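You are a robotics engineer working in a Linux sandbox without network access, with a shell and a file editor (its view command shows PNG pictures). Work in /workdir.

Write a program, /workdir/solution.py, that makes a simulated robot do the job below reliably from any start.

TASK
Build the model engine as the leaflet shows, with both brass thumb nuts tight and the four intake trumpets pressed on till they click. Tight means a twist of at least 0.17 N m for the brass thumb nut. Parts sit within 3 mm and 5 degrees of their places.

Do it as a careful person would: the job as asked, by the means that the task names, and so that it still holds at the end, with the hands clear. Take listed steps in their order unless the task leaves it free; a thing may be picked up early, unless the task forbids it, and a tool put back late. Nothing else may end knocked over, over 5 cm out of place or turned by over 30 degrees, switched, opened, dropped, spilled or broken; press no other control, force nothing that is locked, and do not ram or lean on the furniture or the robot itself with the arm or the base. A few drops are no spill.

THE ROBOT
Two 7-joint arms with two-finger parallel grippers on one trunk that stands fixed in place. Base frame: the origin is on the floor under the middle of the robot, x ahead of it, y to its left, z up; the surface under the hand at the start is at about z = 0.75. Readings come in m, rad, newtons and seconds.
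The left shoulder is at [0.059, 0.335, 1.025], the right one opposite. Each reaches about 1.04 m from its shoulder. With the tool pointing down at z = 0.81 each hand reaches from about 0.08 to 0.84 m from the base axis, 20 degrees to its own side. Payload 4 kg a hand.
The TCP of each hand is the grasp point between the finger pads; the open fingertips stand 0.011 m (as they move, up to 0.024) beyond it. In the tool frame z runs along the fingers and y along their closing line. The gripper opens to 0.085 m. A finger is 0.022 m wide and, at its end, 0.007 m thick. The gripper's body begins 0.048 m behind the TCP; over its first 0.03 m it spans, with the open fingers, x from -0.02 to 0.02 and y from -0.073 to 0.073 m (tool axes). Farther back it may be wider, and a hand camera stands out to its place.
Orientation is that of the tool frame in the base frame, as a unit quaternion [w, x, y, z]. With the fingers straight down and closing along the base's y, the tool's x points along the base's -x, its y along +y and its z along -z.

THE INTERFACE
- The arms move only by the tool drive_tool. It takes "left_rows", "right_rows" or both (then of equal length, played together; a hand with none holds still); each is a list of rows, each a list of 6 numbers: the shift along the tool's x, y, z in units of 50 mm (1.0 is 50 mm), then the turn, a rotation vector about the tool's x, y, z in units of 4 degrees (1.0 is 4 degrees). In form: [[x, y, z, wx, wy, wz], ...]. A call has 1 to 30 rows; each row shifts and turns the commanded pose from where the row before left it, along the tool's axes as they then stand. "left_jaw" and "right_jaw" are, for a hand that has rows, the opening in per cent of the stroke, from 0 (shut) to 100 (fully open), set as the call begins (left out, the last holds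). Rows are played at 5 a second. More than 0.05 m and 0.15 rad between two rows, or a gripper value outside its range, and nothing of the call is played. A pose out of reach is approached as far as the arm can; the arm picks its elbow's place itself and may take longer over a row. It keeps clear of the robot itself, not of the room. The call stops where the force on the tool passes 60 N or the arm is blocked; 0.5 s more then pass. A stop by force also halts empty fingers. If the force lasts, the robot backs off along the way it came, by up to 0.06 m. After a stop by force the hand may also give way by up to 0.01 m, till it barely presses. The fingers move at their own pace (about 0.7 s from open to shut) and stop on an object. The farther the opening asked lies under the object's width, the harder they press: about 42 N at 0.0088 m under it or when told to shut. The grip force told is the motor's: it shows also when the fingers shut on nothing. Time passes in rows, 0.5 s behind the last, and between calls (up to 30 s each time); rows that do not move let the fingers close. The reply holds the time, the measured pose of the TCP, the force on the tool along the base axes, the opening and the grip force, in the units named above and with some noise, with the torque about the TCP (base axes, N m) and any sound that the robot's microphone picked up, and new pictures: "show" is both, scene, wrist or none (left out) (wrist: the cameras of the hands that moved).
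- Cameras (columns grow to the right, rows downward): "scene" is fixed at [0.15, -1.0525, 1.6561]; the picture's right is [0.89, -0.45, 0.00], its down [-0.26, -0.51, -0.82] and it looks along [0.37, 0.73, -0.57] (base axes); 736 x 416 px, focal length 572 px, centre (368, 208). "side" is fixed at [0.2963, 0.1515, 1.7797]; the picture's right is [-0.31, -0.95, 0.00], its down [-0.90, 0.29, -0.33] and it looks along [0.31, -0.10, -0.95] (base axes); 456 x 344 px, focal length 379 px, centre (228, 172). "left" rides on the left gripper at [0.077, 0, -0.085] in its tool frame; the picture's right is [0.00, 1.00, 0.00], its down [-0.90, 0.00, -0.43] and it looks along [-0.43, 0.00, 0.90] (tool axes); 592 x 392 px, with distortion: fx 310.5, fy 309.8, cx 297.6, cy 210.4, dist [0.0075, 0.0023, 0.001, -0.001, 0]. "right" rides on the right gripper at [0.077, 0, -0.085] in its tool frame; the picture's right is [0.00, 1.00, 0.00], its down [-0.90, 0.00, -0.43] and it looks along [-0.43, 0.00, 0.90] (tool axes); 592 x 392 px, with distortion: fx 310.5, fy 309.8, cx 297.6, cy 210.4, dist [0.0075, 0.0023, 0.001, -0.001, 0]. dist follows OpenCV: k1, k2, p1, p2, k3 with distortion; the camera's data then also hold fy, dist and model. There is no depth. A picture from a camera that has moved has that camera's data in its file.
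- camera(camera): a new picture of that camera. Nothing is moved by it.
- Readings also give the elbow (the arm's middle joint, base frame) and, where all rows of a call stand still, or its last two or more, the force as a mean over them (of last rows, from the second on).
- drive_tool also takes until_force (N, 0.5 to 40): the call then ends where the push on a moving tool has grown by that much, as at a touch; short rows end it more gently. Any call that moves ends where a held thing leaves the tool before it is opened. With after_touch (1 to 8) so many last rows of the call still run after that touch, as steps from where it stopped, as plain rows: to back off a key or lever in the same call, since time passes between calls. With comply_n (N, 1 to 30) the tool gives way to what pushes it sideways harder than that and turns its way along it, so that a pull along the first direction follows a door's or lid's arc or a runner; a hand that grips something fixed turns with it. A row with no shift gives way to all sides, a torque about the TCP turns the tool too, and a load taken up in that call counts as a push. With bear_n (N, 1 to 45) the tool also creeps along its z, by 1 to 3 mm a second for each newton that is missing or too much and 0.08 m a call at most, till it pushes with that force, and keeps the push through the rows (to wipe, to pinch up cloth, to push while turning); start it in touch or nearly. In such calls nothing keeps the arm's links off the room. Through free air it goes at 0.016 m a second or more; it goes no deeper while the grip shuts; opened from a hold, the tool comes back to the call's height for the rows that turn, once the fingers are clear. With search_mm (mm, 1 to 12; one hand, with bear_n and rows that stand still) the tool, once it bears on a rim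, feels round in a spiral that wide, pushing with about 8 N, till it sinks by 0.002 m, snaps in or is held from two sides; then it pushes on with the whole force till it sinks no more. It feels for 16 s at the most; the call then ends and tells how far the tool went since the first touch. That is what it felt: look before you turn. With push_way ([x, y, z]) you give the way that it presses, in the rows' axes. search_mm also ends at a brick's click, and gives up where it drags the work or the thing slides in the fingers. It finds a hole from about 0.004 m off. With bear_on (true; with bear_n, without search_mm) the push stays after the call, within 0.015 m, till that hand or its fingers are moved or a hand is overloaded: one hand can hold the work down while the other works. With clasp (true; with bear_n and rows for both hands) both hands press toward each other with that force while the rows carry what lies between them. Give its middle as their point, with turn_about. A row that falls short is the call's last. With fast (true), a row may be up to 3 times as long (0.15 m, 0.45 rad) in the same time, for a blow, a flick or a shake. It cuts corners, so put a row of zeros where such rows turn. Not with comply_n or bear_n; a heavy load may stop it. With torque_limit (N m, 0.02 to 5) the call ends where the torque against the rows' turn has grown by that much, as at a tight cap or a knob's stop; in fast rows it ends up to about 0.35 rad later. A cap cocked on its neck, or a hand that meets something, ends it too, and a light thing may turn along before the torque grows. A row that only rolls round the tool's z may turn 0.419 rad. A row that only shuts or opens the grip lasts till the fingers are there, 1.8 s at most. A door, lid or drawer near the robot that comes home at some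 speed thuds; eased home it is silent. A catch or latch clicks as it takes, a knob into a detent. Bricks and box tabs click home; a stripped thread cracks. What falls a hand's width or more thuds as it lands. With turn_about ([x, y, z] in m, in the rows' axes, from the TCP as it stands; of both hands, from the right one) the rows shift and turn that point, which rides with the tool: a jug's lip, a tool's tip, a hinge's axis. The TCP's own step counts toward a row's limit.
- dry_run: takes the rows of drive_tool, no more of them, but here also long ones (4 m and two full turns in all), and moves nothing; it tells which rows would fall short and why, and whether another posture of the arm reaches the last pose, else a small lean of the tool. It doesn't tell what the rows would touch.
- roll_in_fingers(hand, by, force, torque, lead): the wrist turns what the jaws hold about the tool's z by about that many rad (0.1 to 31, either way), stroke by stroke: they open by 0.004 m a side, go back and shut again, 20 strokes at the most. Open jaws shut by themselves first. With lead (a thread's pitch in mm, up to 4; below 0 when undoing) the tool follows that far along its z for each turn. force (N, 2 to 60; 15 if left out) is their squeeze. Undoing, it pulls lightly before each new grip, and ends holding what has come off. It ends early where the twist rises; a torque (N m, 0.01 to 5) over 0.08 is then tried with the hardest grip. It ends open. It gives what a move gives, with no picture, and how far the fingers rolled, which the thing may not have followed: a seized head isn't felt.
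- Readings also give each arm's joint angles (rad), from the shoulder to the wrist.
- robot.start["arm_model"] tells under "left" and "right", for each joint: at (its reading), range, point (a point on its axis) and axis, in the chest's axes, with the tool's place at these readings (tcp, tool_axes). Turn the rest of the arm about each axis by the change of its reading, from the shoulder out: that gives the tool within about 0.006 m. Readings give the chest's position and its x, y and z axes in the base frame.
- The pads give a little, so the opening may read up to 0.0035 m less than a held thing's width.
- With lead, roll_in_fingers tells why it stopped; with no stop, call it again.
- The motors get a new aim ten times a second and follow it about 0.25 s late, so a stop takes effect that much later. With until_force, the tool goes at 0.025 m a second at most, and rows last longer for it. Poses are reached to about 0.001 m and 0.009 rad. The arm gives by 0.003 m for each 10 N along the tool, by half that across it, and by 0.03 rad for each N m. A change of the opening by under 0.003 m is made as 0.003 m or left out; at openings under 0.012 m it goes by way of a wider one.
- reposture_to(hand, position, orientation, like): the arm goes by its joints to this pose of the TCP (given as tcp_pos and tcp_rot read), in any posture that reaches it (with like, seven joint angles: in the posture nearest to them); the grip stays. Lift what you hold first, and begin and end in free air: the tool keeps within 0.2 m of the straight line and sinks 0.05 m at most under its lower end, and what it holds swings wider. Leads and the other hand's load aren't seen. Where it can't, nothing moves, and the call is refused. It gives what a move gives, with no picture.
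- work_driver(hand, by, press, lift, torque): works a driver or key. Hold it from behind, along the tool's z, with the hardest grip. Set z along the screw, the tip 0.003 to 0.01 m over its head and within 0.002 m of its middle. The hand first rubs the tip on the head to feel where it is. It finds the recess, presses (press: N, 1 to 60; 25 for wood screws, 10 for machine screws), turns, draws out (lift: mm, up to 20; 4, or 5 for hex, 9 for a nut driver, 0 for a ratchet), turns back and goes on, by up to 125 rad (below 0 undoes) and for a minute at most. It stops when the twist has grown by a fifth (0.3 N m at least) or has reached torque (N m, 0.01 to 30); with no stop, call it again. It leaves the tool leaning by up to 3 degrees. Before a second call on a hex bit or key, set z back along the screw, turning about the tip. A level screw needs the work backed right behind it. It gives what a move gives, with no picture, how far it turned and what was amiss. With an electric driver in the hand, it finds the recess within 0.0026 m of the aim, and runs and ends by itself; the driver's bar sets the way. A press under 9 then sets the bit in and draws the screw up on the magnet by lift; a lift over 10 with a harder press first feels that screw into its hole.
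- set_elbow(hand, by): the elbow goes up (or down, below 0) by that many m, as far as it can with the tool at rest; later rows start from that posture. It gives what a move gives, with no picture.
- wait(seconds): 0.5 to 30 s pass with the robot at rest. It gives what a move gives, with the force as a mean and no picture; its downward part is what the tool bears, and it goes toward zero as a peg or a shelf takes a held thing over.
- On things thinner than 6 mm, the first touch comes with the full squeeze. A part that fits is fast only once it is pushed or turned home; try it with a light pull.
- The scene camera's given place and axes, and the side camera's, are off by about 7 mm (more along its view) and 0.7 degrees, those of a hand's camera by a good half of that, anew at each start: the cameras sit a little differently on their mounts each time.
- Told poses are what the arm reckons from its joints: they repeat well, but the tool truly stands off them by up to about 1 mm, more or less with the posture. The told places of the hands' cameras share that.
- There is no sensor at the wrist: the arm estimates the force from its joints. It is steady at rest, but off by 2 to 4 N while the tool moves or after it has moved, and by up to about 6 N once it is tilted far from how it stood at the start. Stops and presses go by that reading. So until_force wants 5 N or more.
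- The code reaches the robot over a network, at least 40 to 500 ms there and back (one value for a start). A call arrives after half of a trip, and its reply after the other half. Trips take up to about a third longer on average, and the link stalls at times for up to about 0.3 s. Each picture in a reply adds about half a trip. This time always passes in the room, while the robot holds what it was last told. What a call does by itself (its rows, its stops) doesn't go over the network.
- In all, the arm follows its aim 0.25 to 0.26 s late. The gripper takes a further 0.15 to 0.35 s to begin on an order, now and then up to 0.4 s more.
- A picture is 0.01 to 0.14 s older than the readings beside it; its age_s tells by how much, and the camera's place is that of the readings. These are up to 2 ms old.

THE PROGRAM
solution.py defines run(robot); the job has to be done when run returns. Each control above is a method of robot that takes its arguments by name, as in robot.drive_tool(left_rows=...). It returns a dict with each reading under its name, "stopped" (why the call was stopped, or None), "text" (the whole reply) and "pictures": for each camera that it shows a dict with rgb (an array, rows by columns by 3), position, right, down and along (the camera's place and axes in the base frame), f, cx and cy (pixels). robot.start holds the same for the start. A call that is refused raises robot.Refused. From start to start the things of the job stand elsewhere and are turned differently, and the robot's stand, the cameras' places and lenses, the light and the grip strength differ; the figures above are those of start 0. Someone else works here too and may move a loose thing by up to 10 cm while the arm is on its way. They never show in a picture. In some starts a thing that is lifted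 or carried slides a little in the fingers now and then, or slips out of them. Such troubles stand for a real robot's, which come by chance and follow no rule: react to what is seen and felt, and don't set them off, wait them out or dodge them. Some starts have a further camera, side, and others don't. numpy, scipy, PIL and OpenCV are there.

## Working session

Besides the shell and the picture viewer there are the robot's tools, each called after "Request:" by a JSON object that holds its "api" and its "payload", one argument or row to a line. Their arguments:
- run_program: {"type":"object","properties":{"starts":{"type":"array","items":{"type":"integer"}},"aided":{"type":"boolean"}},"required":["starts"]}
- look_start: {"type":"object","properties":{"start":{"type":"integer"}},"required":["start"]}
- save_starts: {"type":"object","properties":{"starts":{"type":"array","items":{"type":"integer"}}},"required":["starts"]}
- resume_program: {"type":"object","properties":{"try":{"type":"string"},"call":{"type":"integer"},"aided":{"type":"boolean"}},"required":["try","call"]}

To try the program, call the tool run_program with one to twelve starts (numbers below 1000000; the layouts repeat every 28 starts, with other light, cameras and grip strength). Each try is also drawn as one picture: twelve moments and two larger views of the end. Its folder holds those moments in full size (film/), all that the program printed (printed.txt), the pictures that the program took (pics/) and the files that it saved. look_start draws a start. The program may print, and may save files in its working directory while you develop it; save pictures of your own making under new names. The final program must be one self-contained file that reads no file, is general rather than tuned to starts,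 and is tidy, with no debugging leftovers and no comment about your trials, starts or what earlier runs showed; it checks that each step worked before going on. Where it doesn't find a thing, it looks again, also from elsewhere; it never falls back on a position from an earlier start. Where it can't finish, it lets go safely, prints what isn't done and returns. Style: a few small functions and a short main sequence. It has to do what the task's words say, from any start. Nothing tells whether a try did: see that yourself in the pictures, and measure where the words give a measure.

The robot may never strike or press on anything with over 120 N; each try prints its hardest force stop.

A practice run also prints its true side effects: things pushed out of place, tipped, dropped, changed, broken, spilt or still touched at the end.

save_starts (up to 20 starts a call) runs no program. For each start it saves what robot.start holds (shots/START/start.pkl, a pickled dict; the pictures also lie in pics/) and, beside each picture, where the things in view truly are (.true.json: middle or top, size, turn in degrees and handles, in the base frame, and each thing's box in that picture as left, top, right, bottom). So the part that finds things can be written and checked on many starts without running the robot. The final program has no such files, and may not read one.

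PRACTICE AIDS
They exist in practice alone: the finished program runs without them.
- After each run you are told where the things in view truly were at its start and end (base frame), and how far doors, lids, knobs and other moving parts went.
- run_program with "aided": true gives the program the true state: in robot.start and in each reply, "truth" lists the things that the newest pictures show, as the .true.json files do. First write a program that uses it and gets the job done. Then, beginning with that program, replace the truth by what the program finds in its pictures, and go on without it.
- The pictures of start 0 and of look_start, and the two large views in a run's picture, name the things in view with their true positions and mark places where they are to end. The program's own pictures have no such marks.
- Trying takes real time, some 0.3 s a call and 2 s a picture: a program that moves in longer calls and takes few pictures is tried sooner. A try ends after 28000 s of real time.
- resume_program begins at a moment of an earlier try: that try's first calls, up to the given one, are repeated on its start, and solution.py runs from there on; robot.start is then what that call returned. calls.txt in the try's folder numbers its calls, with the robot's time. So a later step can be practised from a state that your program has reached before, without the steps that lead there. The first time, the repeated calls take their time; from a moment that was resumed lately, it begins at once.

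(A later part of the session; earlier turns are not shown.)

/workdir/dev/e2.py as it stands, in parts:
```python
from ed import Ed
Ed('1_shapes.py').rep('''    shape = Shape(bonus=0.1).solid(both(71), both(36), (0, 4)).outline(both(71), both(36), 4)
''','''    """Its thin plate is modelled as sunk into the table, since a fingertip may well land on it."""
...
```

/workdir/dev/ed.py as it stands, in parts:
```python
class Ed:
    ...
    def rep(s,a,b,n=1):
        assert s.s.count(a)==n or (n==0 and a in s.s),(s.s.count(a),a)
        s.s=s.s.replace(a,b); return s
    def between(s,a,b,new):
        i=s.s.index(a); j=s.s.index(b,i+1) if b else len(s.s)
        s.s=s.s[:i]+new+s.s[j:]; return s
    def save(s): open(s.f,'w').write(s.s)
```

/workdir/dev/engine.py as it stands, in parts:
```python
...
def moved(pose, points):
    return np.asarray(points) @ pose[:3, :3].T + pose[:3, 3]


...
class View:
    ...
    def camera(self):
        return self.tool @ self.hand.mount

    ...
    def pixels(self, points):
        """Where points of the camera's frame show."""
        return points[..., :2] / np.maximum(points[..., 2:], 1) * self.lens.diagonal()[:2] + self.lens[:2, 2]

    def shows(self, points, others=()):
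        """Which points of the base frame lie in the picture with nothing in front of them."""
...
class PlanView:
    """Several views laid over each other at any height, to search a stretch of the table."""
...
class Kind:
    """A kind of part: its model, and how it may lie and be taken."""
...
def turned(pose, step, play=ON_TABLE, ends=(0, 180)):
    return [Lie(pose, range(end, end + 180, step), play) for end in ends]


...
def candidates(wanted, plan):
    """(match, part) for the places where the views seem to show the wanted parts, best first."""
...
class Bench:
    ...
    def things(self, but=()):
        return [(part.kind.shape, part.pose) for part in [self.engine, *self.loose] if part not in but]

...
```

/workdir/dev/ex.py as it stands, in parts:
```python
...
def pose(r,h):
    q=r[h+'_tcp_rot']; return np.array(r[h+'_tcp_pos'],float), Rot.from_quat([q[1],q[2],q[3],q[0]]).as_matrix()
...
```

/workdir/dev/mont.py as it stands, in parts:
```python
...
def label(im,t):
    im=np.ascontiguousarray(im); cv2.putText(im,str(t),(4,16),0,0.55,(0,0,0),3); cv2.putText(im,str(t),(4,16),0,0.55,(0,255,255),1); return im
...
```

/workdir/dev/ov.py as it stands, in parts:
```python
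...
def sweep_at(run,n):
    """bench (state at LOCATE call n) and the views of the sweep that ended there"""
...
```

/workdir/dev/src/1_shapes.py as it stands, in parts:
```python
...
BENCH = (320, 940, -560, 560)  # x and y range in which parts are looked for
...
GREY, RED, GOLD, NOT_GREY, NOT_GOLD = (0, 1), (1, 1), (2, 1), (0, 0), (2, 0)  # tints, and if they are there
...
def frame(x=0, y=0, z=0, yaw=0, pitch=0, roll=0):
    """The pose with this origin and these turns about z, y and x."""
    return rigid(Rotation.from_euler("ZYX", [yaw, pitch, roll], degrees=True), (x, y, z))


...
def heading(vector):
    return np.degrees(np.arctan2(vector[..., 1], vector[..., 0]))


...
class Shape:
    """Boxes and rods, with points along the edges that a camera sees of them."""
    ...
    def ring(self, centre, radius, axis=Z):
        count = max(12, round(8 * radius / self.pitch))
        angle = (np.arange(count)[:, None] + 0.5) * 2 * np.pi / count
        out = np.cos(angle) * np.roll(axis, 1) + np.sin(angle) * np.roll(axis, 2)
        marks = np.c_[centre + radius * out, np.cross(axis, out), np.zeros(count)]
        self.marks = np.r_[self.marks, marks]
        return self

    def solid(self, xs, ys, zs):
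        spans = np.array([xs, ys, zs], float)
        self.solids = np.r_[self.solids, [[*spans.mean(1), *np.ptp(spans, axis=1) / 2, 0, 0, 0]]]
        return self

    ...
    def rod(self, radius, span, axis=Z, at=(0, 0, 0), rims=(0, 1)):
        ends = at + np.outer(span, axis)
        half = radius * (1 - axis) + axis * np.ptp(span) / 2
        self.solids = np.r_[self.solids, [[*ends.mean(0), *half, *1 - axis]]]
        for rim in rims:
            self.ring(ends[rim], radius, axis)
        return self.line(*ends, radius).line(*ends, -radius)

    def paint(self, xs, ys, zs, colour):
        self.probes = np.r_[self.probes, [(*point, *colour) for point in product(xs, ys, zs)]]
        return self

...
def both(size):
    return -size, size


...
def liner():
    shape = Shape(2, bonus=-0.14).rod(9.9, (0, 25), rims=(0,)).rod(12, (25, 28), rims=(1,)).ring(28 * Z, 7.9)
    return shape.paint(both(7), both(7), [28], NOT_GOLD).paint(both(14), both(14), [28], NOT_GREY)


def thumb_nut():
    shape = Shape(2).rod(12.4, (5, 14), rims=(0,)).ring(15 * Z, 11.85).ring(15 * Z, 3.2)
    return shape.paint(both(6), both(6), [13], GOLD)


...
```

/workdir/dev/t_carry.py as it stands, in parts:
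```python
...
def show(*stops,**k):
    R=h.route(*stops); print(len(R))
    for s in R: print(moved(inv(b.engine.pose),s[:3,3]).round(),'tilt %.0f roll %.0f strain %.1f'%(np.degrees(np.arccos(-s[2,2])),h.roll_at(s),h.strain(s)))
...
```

```bash
cd /workdir/dev; ls ../runs | tail -12; cat tv.py pic.py t_crop.py ed.py build.py; for r in 44 46 47 49; do echo == $r; grep "DROPPED\|LOCATE\|TROUBLE" ../runs/031*_start$r/log.txt; done
```

```text
030_start28
030_start29
030_start32
030_start38
030_start40
030_start42
030_start43
030_start48
031_start44
031_start46
031_start47
031_start49
"""offline helpers"""
import pickle,glob,time,sys,os
exec(open('/workdir/dev/build.py').read())
from engine import *
import engine as E
CRANKCASE=Kind('crankcase',crankcase(),turned(frame(),3)); KINDS=(CRANKCASE,BLOCK,COVER,HEAD,CRANKSHAFT,CAMSHAFT,TRUMPET,LINER,NUT)
from mont import montage,label
class FH:
    def __init__(s,name): s.name=name; s.mount=MOUNT.copy(); s.width=85
def load(f):
    D=pickle.load(open(f,'rb')); H={h:FH(h) for h in ('left','right')}; V=[]
    for s in D['shots']:
        H[s['hand']].width=s['w']*1000; V.append(View(s['pic'],H[s['hand']]))
    for h in H.values(): h.wood=np.median([v.hue[::4,::4] for v in V if v.hand is h],axis=(0,1,2))
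    return H,V,D['truth']
def files(): return sorted(glob.glob('/workdir/runs/*/survey.pkl'))
def draw(view,items,sc=2,crop=True,others=()):
    im=cv2.resize(np.clip(view.image,0,255).astype(np.uint8)[:,:,::-1],None,fx=sc,fy=sc,interpolation=cv2.INTER_CUBIC); A=[]
    for k,(shape,pose) in enumerate(items):
        e=view.edges(shape,pose,others) if len(shape.solids) else (shape.marks[:,:3],shape.marks[:,3:6])
        if not len(e[0]): continue
        uv=view.trace(e,pose)[0]; A.append(uv)
        for u in uv: cv2.circle(im,(int((u[0]*sc+(sc-1)/2)*8),int((u[1]*sc+(sc-1)/2)*8)),7,[(0,255,0),(255,0,255),(255,255,0)][k%3],-1,cv2.LINE_AA,3)
    if crop and A:
        A=np.vstack(A); lo=np.maximum(A.min(0)*sc-30,0).astype(int); hi=(A.max(0)*sc+30).astype(int); im=im[lo[1]:hi[1],lo[0]:hi[0]]
    return np.ascontiguousarray(im[::-1,::-1])
def show(ims,cols,w=1600,name='a'):
    im=montage(ims,cols); f=min(1,w/im.shape[1],1400/im.shape[0]); cv2.imwrite(f'/workdir/view/{name}.png',cv2.resize(im,None,fx=f,fy=f,interpolation=cv2.INTER_AREA))
np.set_printoptions(precision=2,suppress=True,linewidth=200)
TN={'crankcase':'engine crankcase','thumb nut':'brass thumb nut'}
CEN={'crankcase':(0,0,69.5),'cylinder block':(0,0,20),'cylinder head':(0,-10.5,16.5),'cam cover':(0,0,12),'crankshaft':(0.5,0,0),'camshaft':(0,0,0),'cylinder liner':(0,0,14),'thumb nut':(0,0,7.5),'intake trumpet':(0,0,21)}
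def terr(kind,pose,T):
    c=moved(pose,CEN[kind.name]); ts=[t for t in T if t['name']==TN.get(kind.name,kind.name)]
    if not ts: return np.ones(3)*999,999,None
    t=min(ts,key=lambda t:norm(np.array(t['centre'])*1000-c)); d=c-np.array(t['centre'])*1000
    if kind.name=='intake trumpet': a=heading(pose[:3,2])+90-t['yaw'] if t['tilt']>45 else (0 if pose[2,2]>.9 else 90)
    elif kind.name in('cylinder liner','thumb nut'): a=0
    else: a=heading(pose[:3,0])-t['yaw']
    m=180 if kind.name in('cylinder block','cam cover','camshaft') else 360
    return d,(a+m/2)%m-m/2,t
def calibrated(f):
    H,V,T=load(f); cf=f.replace('survey.pkl','mounts.pkl')
    if not os.path.exists(cf):
        for h in H.values():
            vs=[v for v in V if v.hand is h]; find_mount(h,vs); c=T[0]
            p,s=fit(CRANKCASE.shape,frame(c['centre'][0]*1000,c['centre'][1]*1000,TABLE,c['yaw']),vs,reaches=(8,5,3,2,2)); calibrate(h,vs,CRANKCASE.shape,p)
        pickle.dump({k:h.mount for k,h in H.items()},open(cf,'wb'))
    for k,m in pickle.load(open(cf,'rb')).items(): H[k].mount=m
    return H,V,T
"""pic.py RUN cols call[:hand] ... : raw wrist pictures"""
import sys,cv2,numpy as np,glob
from rec import *
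from mont import montage,label
d=glob.glob('/workdir/runs/%s*'%sys.argv[1])[0]; C={c[0]:c for c in read(d)}; ims=[]
for a in sys.argv[3:]:
    r=unpack(C[int(a)][3])
    for k,p in r['pictures'].items(): ims.append(label(np.ascontiguousarray(p['rgb'][::-1,::-1,::-1]),a+k[0]))
cv2.imwrite('/workdir/view/a.png',montage(ims,int(sys.argv[2])))
"""t_crop.py RUN cols scale x0 y0 x1 y1 calls... (coordinates in the flipped picture)"""
import sys,cv2,numpy as np,glob
from rec import *
from mont import montage,label
d=glob.glob('/workdir/runs/%s*'%sys.argv[1])[0]; C={c[0]:c for c in read(d)}; ims=[]; sc=float(sys.argv[3]); x0,y0,x1,y1=map(int,sys.argv[4:8])
for a in sys.argv[8:]:
    r=unpack(C[int(a)][3])
    for k,p in r['pictures'].items(): ims.append(label(cv2.resize(np.ascontiguousarray(p['rgb'][::-1,::-1,::-1][y0:y1,x0:x1]),None,fx=sc,fy=sc,interpolation=cv2.INTER_CUBIC),a+k[0]))
cv2.imwrite('/workdir/view/a.png',montage(ims,int(sys.argv[2])))
class Ed:
    def __init__(s,f): s.f=f if '/' in f else '/workdir/dev/src/'+f; s.s=open(s.f).read()
    def rep(s,a,b,n=1):
        assert s.s.count(a)==n or (n==0 and a in s.s),(s.s.count(a),a)
        s.s=s.s.replace(a,b); return s
    def between(s,a,b,new):
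        i=s.s.index(a); j=s.s.index(b,i+1) if b else len(s.s)
        s.s=s.s[:i]+new+s.s[j:]; return s
    def save(s): open(s.f,'w').write(s.s)
import glob,os
_s=''.join(open(f).read() for f in sorted(glob.glob('/workdir/dev/src/*.py')))
if not os.path.exists('/workdir/dev/engine.py') or open('/workdir/dev/engine.py').read()!=_s:
    open('/tmp/engine%d.py'%os.getpid(),'w').write(_s); import shutil; shutil.copy('/tmp/engine%d.py'%os.getpid(),'/workdir/dev/engine.tmp%d'%os.getpid()); os.replace('/workdir/dev/engine.tmp%d'%os.getpid(),'/workdir/dev/engine.py')
== 44
   8   17 LOCATE 44s engine [602.3 36.6 -93.7] {'block': 1, 'cover': 1, ' head': 1, 'shaft': 2, ' rest': 1, 'umpet': 4, 'liner': 4}
  17   71 DROPPED cylinder liner [380.0 120.0] 0
  26   88 DROPPED cylinder liner [380.0  40.0] 0
  34  102 DROPPED cylinder liner [540.0 280.0] 0
  42  118 DROPPED cylinder liner [380.0 200.0] 0
  51  138 DROPPED intake trumpet [ 500.0 -220.0] 0
  59  154 DROPPED intake trumpet [ 420.0 -280.0] 0
  72  176 DROPPED camshaft [ 540.0 -160.0] 0
  81  198 DROPPED cam cover [420.0 -40.0] 0
  89  213 DROPPED cylinder block [400.0 280.0] 0
  98  234 LOCATE 43s engine [602.4 36.6 -93.6] {'block': 1, 'cover': 1, ' head': 1, 'shaft': 2, ' rest': 1, 'umpet': 4, 'liner': 1}
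== 46
   8   14 LOCATE 45s engine [606.8 5.6 -83.0] {'block': 1, 'cover': 1, ' head': 1, 'shaft': 2, ' rest': 1, 'umpet': 4, 'liner': 4}
  17   65 DROPPED cylinder liner [380.0 120.0] 0
  25   79 DROPPED cylinder liner [500.0 200.0] 0
  33   93 DROPPED cylinder liner [380.0  20.0] 0
  41  106 DROPPED cylinder liner [400.0 220.0] 0
  50  124 DROPPED intake trumpet [ 500.0 -280.0] 0
  58  141 DROPPED intake trumpet [ 420.0 -280.0] 0
  71  164 DROPPED camshaft [380.0 -80.0] 0
  80  180 DROPPED cam cover [460.0 220.0] 0
  88  195 DROPPED cylinder block [480.0  80.0] 0
  97  212 LOCATE 43s engine [606.8 5.6 -83.0] {'block': 1, 'cover': 1, ' head': 1, 'shaft': 2, ' rest': 1, 'umpet': 4, 'liner': 1}
== 47
   8   14 LOCATE 45s engine [594.8 19.7 -90.0] {'block': 1, 'cover': 1, ' head': 1, 'shaft': 2, ' rest': 1, 'umpet': 4, 'liner': 4}
  17   64 DROPPED cylinder liner [460.0 120.0] 0
  29   80 DROPPED cylinder liner [460.0 260.0] 0
  37   94 DROPPED cylinder liner [380.0 120.0] 0
  45  107 DROPPED cylinder liner [380.0 220.0] 0
  49  125 TROUBLE the intake trumpet is not where it was
  62  147 DROPPED intake trumpet [ 420.0 -200.0] 0
  74  170 DROPPED camshaft [460.0 -80.0] 0
  83  188 DROPPED cam cover [420.0 240.0] 0
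  92  205 DROPPED cylinder block [440.0  60.0] 0
 101  225 LOCATE 43s engine [594.8 19.7 -90.0] {'cover': 1, ' head': 1, 'shaft': 2, ' rest': 1, 'umpet': 4}
== 49
   8   14 LOCATE 44s engine [615.2 -68.1 -87.1] {'block': 1, 'cover': 1, ' head': 1, 'shaft': 2, ' rest': 1, 'umpet': 4, 'liner': 4}
  19   63 DROPPED cylinder liner [460.0  60.0] 0
  28   78 DROPPED cylinder liner [460.0 200.0] 0
  36   91 DROPPED cylinder liner [ 380.0 -120.0] 0
  38  100 TROUBLE the cylinder liner is not where it was
  48  116 DROPPED intake trumpet [ 380.0 -280.0] 0
  56  133 DROPPED intake trumpet [ 440.0 -140.0] 0
  64  149 DROPPED camshaft [ 380.0 -200.0] 0
  73  168 DROPPED cam cover [440.0 280.0] 0
  81  184 DROPPED cylinder block [460.0 140.0] 0
  90  200 LOCATE 43s engine [615.3 -68.3 -87.2] {'block': 1, 'cover': 1, ' head': 1, 'shaft': 2, ' rest': 1, 'umpet': 3, 'liner': 2}
```

View /tmp/a1.png

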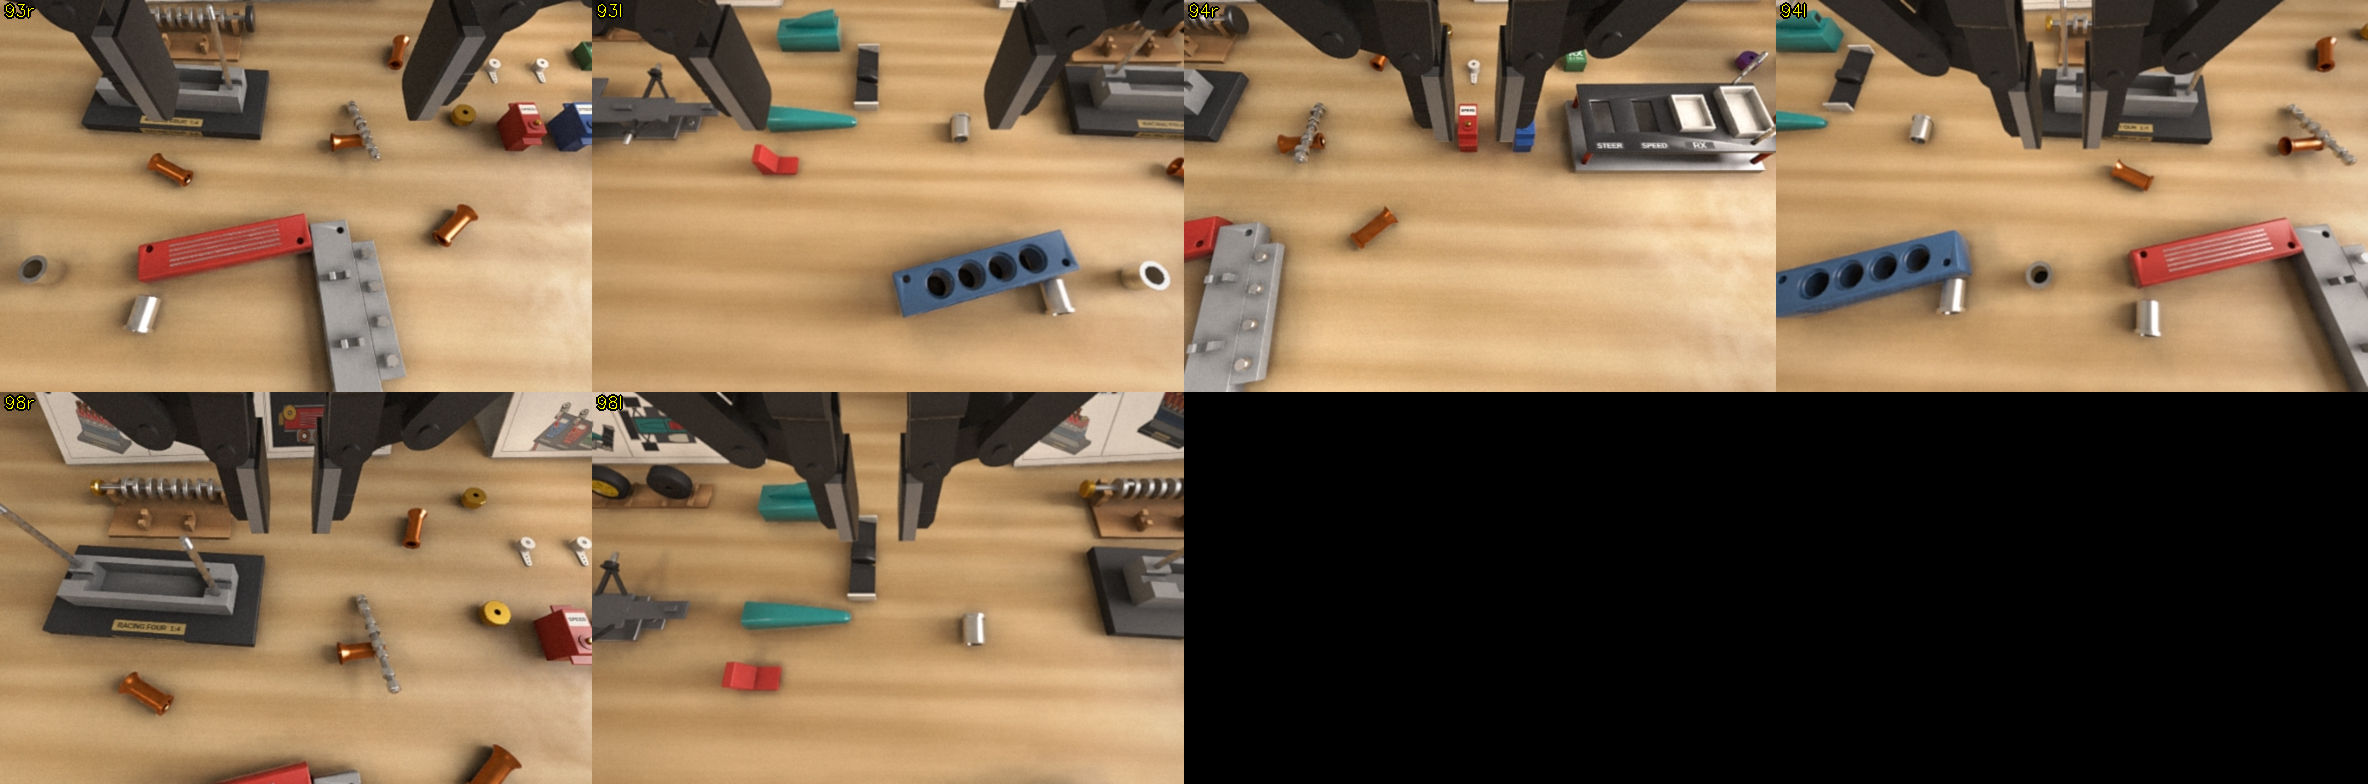

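```bash
cd /workdir/dev; python - <<'E'
from ed import Ed
Ed('1_shapes.py').rep("    return shape.paint(both(6), both(6), [13], GOLD)","    return shape.solid(both(4), both(4), (0, 5)).paint(both(6), both(6), [13], GOLD)").save()
E
cat > t_f0.py <<'E'
from ov import *
for run,n in (('031_start44',98),('031_start46',97),('031_start47',101),('031_start49',90)):
    b,V,T=sweep_at(run,n); print(run)
    for t in T:
        if any(k in t['name'] for k in ('liner','trumpet','camshaft','block','cover')): print('  ',t['name'],np.round(np.array(t['centre'])*1000),t.get('yaw'),t.get('tilt'))
E
python t_f0.py; python pic.py 031_start47 3 96 97 101
```

```text
031_start44
   cylinder block [434. 243. 830.] -71.0 0
   cylinder liner [564. 274. 761.] -51.0 85
   cylinder liner [380. 206. 761.] 49.0 85
   cylinder liner [397. 126. 764.] -39.0 0
   cylinder liner [362.  30. 761.] -113.0 85
   camshaft [ 552. -176.  770.] 8.0 141
   cam cover [420. -38. 762.] -78.0 0
   intake trumpet [ 680. -236.  760.] 72.0 88
   intake trumpet [ 543. -163.  760.] -173.0 88
   intake trumpet [ 444. -259.  760.] 41.0 88
   intake trumpet [504.  31. 760.] -30.0 87
   cylinder block [398. 274. 770.] -76.0 0
031_start46
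   cylinder block [511. 119. 830.] -88.0 0
   cylinder liner [405. 213. 764.] 143.0 0
   cylinder liner [398. 113. 761.] -135.0 85
   cylinder liner [380.  56. 761.] 6.0 85
   cylinder liner [409.  12. 761.] -144.0 85
   camshaft [373. -44. 756.] -102.0 135
   cam cover [466. 222. 762.] -113.0 0
   intake trumpet [ 416. -283.  760.] -75.0 88
   intake trumpet [ 550. -314.  760.] -96.0 88
   intake trumpet [ 742. -130.  760.] -162.0 88
   intake trumpet [497. -93. 760.] 72.0 88
   cylinder block [484.  98. 770.] -89.0 0
031_start47
   cylinder block [467. 102. 830.] -91.0 0
   cylinder liner [440.  76. 764.] 160.0 180
   cylinder liner [349. 178. 761.] 143.0 85
   cylinder liner [365. 113. 761.] -31.0 85
   cylinder liner [474.  92. 761.] 34.0 85
   camshaft [442. -76. 756.] -83.0 45
   cam cover [442. 239. 762.] 30.0 0
   intake trumpet [ 626. -193.  760.] 86.0 88
   intake trumpet [420.  -4. 760.] 47.0 88
   intake trumpet [ 422. -188.  760.] 82.0 87
   intake trumpet [ 770. -230.  760.] 155.0 88
   cylinder block [475.  84. 768.] -85.0 90
   cylinder liner [516.  99. 761.] -21.0 85
   cylinder liner [508.  96. 761.] -156.0 85
031_start49
   cylinder block [510. 140. 830.] -89.0 0
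   cylinder liner [ 380. -103.  764.] 150.0 0
   cylinder liner [506.  87. 761.] 146.0 85
   cylinder liner [ 584. -196.  764.] 121.0 0
   cylinder liner [467. 202. 764.] 34.0 0
   camshaft [ 259. -239.  756.] -56.0 135
   cam cover [446. 296. 762.] 179.0 0
   intake trumpet [ 248. -288.  760.] 88.0 88
   intake trumpet [ 445. -105.  760.] -65.0 87
   intake trumpet [ 733. -356.  760.] -165.0 88
   intake trumpet [ 746. -280.  760.] 30.0 88
   cylinder block [472. 127. 770.] -122.0 0
   cylinder liner [517. 119. 761.] 114.0 85
   cylinder liner [415. 220. 762.] 23.0 83
   cylinder liner [405. 211. 761.] -134.0 85
```

```bash
cd /workdir/dev; cat > t_f1.py <<'E'
from ov import *
ims=[]
for run,n in (('031_start44',98),('031_start46',97),('031_start47',101),('031_start49',90)):
    b,V,T=sweep_at(run,n)
    for t in [t for t in T if 'liner' in t['name']][:4]:
        c=np.array(t['centre'])*1000; k=0
        for v in sorted(V,key=lambda v:norm(v.camera[:3,3]-c)):
            if v.shows(c[None])[0] and k<3:
                u=v.pixels(moved(inv(v.camera),c)); k+=1
                im=cv2.getRectSubPix(v.image,(60,60),tuple(map(float,u)))
                ims.append(label(cv2.resize(np.clip(im,0,255).astype(np.uint8)[::-1,::-1,::-1],None,fx=2.6,fy=2.6,interpolation=cv2.INTER_CUBIC).copy(),'%s t%d'%(run[-2:],t['tilt'])))
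show(ims,12,1900)
E
python t_f1.py
```

```text
(no output)
```

View /workdir/view/a.png

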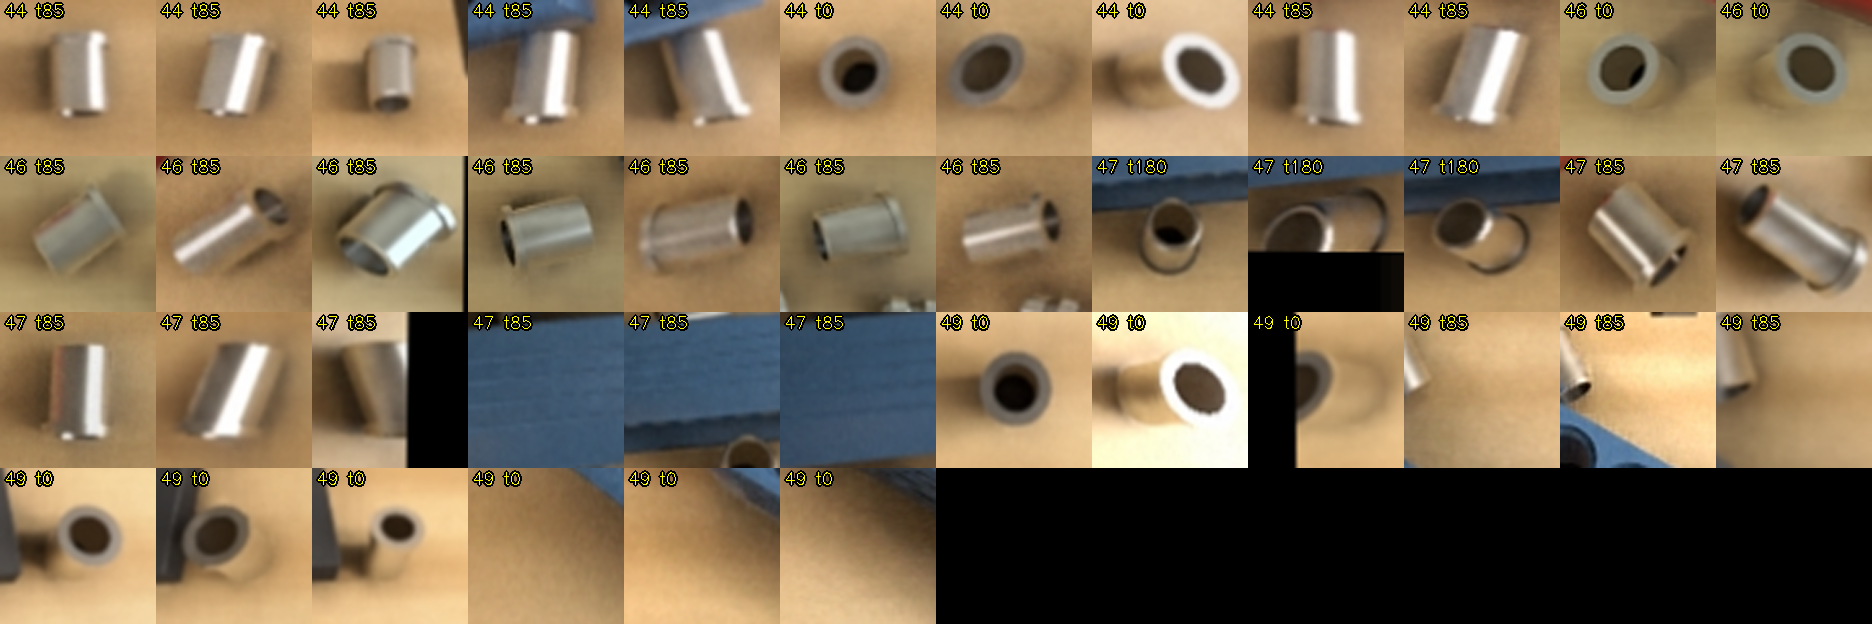

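```bash
cd /workdir/dev; cp -r src src_031; cat sv.py; python - <<'E'
from ed import Ed
Ed('1_shapes.py').between("def liner():","def thumb_nut():",'''def liner():
    shape = Shape(2, bonus=-0.14).rod(9.9, (0, 25), rims=(0,)).rod(12, (25, 28), rims=(1,)).ring(28 * Z, 7.9)
    return shape.paint(both(7), both(7), [28], NOT_GOLD).paint(both(14), both(14), [28], NOT_GREY)


def fallen_liner(is_lying):
    shape = Shape(2).rod(9.9, (0, 25), rims=(0,)).rod(12, (25, 28)).ring(0 * Z, 7.9).ring(28 * Z, 7.9)
    if is_lying:
        shape.paint([-5], both(3), (4, 11, 18, 25), GREY).paint([0], [0], (-11, 39), NOT_GREY)
        return shape.paint([0], both(18), (4, 14, 24), NOT_GREY)
    return shape.paint(both(6), both(6), [0], NOT_GOLD).paint(both(12), both(12), [0], NOT_GREY)


''').save()
E
cat > t_f2.py <<'E'
from ov import *
LY=Kind('lying',fallen_liner(True),turned(frame(-14,0,9.87,pitch=85.2),10)); IN=Kind('inv',fallen_liner(False),[Lie(frame(z=28,pitch=180),range(1),STANDING[0].play)])
for run,n in (('031_start44',98),('031_start46',97),('031_start47',101),('031_start49',90)):
    b,V,T=sweep_at(run,n); print(run)
    T=[t for t in T if 'liner' in t['name']]
    P=PlanView(V,BENCH,b.things([p for p in b.loose if p.kind in (LINER,TRUMPET,NUT,CAMSHAFT)]))
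    for K in (LINER,LY,IN):
        t0=time.time(); C=candidates({K:3},P); print(' ',K.name,'%.1fs'%(time.time()-t0))
        for s,p in C[:9]:
            c=moved(p.pose,14*Z); t=min(T,key=lambda t:norm(np.array(t['centre'])*1000-c)); d=norm(np.array(t['centre'])*1000-c)
            print('     %.2f'%s,c.round(),'%.0f'%heading(p.pose[:3,2]),'| %.1f tilt %d yaw %d'%(d,t['tilt'],t['yaw']) if d<15 else '')
E
python t_f2.py
```

```text
"""cached surveys: for i,name,b,V,T,shapes in cached(sel)"""
from t_lin import *
from t_plan3 import FR as FR0
import json
def layout_truth(k):
    T={}
    for f in glob.glob('/workdir/shots/%d/pics/*.true.json'%k):
        D=json.load(open(f)); D=D if isinstance(D,list) else D.get('things',D)
        for t in D: T[t['name'],tuple(np.round(t['centre'],3))]=t
    return list(T.values())
NEW=[('022_start30',8),('022_start31',8),('022_start37',9),('022_start39',9),('023_start33',8),('023_start34',0),('023_start35',9),('023_start36',8),('023_start41',8),('023_start45',0),('023_start50',8),('023_start51',9)]
def raw(i):
    if i<19: return next(surveys([i]))[1:]
    a,n=NEW[i-19]; n=n or int(open('/workdir/runs/%s/log.txt'%a).readline().split()[0]); B,V,_=sweep_at(a,n); return '%s@%d'%(a,n),V,layout_truth(int(a.split('start')[1])%28)
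def cached(sel=None):
    for i in sel or range(19+len(NEW)):
        name,V,T=raw(i); b=Bench(FR0()); f='/workdir/dev/cache/sv%d.pkl'%i
        for v in V: v.hand=b.hands[v.hand.name=='right']; vars(v).pop('tint',None)
        if i in (14,18):
            for s in STEPS[:1 if i==14 else 3]: b.count_done(s)
        if not os.path.exists(f):
            b.calibrate(V); b.locate(V); pickle.dump(state(b,E),open(f,'wb'))
        restore(b,pickle.load(open(f,'rb')),E)
        yield i,name,b,V,T,[(p.kind.shape,p.pose) for p in [b.engine]+b.loose if p.kind not in (CAMSHAFT,TRUMPET,LINER,NUT)]
031_start44
  cylinder liner 2.6s
     0.51 [398. 126. 764.] 47 | 0.7 tilt 0 yaw -39
     0.10 [ 664. -480.  764.] 54 
     0.07 [ 572. -411.  764.] -16 
     0.07 [518. 487. 764.] -117 
     0.04 [577. 487. 764.] -161 
     0.03 [ 536. -411.  764.] 83 
     -0.02 [ 679. -479.  764.] -14 
  lying 2.3s
     0.42 [565. 274. 761.] -4 | 1.0 tilt 85 yaw -51
     0.42 [565. 274. 761.] -4 | 1.0 tilt 85 yaw -51
     0.35 [ 672. -487.  761.] -1 
     0.34 [363.  30. 761.] 174 | 0.8 tilt 85 yaw -113
     0.31 [380. 206. 761.] -176 | 0.4 tilt 85 yaw 49
     0.29 [ 679. -487.  761.] -1 
     0.29 [ 676. -487.  761.] -180 
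     0.29 [363.  29. 761.] -6 | 1.5 tilt 85 yaw -113
     0.23 [ 550. -414.  761.] 173 
  inv 0.4s
     0.46 [398. 125. 764.] -28 | 1.0 tilt 0 yaw -39
     0.35 [521. 494. 764.] 149 
     0.28 [520. 485. 764.] -17 
     0.16 [ 536. -351.  764.] -156 
     0.12 [578. 489. 764.] 13 
     0.12 [ 667. -481.  764.] -128 
     0.07 [ 574. -412.  764.] 173 
031_start46
  cylinder liner 2.2s
     0.50 [406. 213. 764.] 167 | 1.0 tilt 0 yaw 143
     0.15 [519. 492. 764.] -102 
     0.14 [ 667. -480.  764.] 111 
     0.12 [ 571. -350.  764.] 63 
     0.08 [ 572. -411.  764.] -167 
     0.05 [ 550. -350.  764.] -17 
     0.01 [577. 486. 764.] -92 
  lying 2.0s
     0.48 [381.  56. 761.] 104 | 0.8 tilt 85 yaw 6
     0.45 [399. 113. 761.] -54 | 0.7 tilt 85 yaw -135
     0.35 [410.  12. 761.] -78 | 1.0 tilt 85 yaw -144
     0.34 [ 670. -486.  761.] -2 
     0.31 [381.  54. 761.] -77 | 2.0 tilt 85 yaw 6
     0.28 [ 677. -486.  761.] -2 
     0.27 [ 674. -486.  761.] -178 
     0.19 [677. 381. 761.] 3 
     0.17 [681. 381. 761.] 2 
  inv 0.4s
     0.41 [521. 493. 764.] 145 
     0.37 [406. 213. 764.] -158 | 1.0 tilt 0 yaw 143
     0.31 [ 548. -349.  764.] 151 
     0.28 [ 570. -349.  764.] 117 
     0.10 [578. 489. 764.] 50 
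     0.10 [587. 531. 764.] -21 
     0.08 [ 652. -411.  764.] 161 
031_start47
  cylinder liner 2.2s
     0.17 [ 661. -480.  764.] 67 
     0.17 [437.  75. 764.] 144 | 2.8 tilt 180 yaw 160
     0.10 [ 570. -351.  764.] -51 
     0.10 [ 544. -410.  764.] 15 
     0.07 [ 570. -412.  764.] -91 
     0.04 [516. 486. 764.] -67 
     0.02 [576. 487. 764.] -135 
  lying 2.1s
     0.49 [349. 177. 761.] -129 | 0.9 tilt 85 yaw 143
     0.32 [ 676. -486.  761.] -1 
     0.32 [365. 112. 761.] 178 | 0.7 tilt 85 yaw -31
     0.30 [ 670. -486.  761.] 179 
     0.25 [ 548. -414.  761.] 174 
     0.21 [365. 112. 761.] 1 | 0.7 tilt 85 yaw -31
     0.18 [ 553. -415.  761.] -1 
     0.17 [676. 381. 761.] 5 
     0.15 [679. 380. 761.] 2 
  inv 0.4s
     0.37 [439.  76. 764.] 48 | 0.8 tilt 180 yaw 160
     0.27 [ 569. -350.  764.] 65 
     0.26 [ 550. -351.  764.] 86 
     0.18 [516. 484. 764.] 173 
     0.16 [ 663. -478.  764.] 28 
     0.12 [580. 557. 764.] 32 
     0.10 [578. 488. 764.] 22 
031_start49
  cylinder liner 2.2s
     0.33 [ 379. -103.  764.] 38 | 0.7 tilt 0 yaw 150
     0.33 [ 583. -196.  764.] 45 | 0.6 tilt 0 yaw 121
     0.17 [ 570. -453.  764.] 132 
     0.13 [ 546. -452.  764.] 27 
     0.08 [ 571. -513.  764.] -137 
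     0.06 [581. 462. 764.] 40 
     0.05 [747. 530. 764.] -30 
  lying 2.1s
     0.32 [517. 119. 761.] 30 | 0.5 tilt 85 yaw 114
     0.27 [404. 211. 761.] 132 | 1.1 tilt 85 yaw -134
     0.17 [405. 210. 761.] -51 | 1.1 tilt 85 yaw -134
     0.17 [621. 287. 761.] -179 
     0.16 [623. 286. 761.] -3 
     0.16 [578. 390. 761.] -5 
     0.15 [610. 286. 761.] -176 
     0.15 [756. 533. 761.] 89 
     0.13 [ 549. -518.  761.] 90 
  inv 0.4s
     0.38 [ 381. -103.  764.] -156 | 1.3 tilt 0 yaw 150
     0.34 [ 584. -194.  764.] -62 | 2.2 tilt 0 yaw 121
     0.34 [ 544. -453.  764.] 76 
     0.32 [ 568. -453.  764.] 28 
     0.15 [579. 460. 764.] 85 
     0.15 [ 573. -515.  764.] -125 
     0.14 [747. 534. 764.] -127 
```

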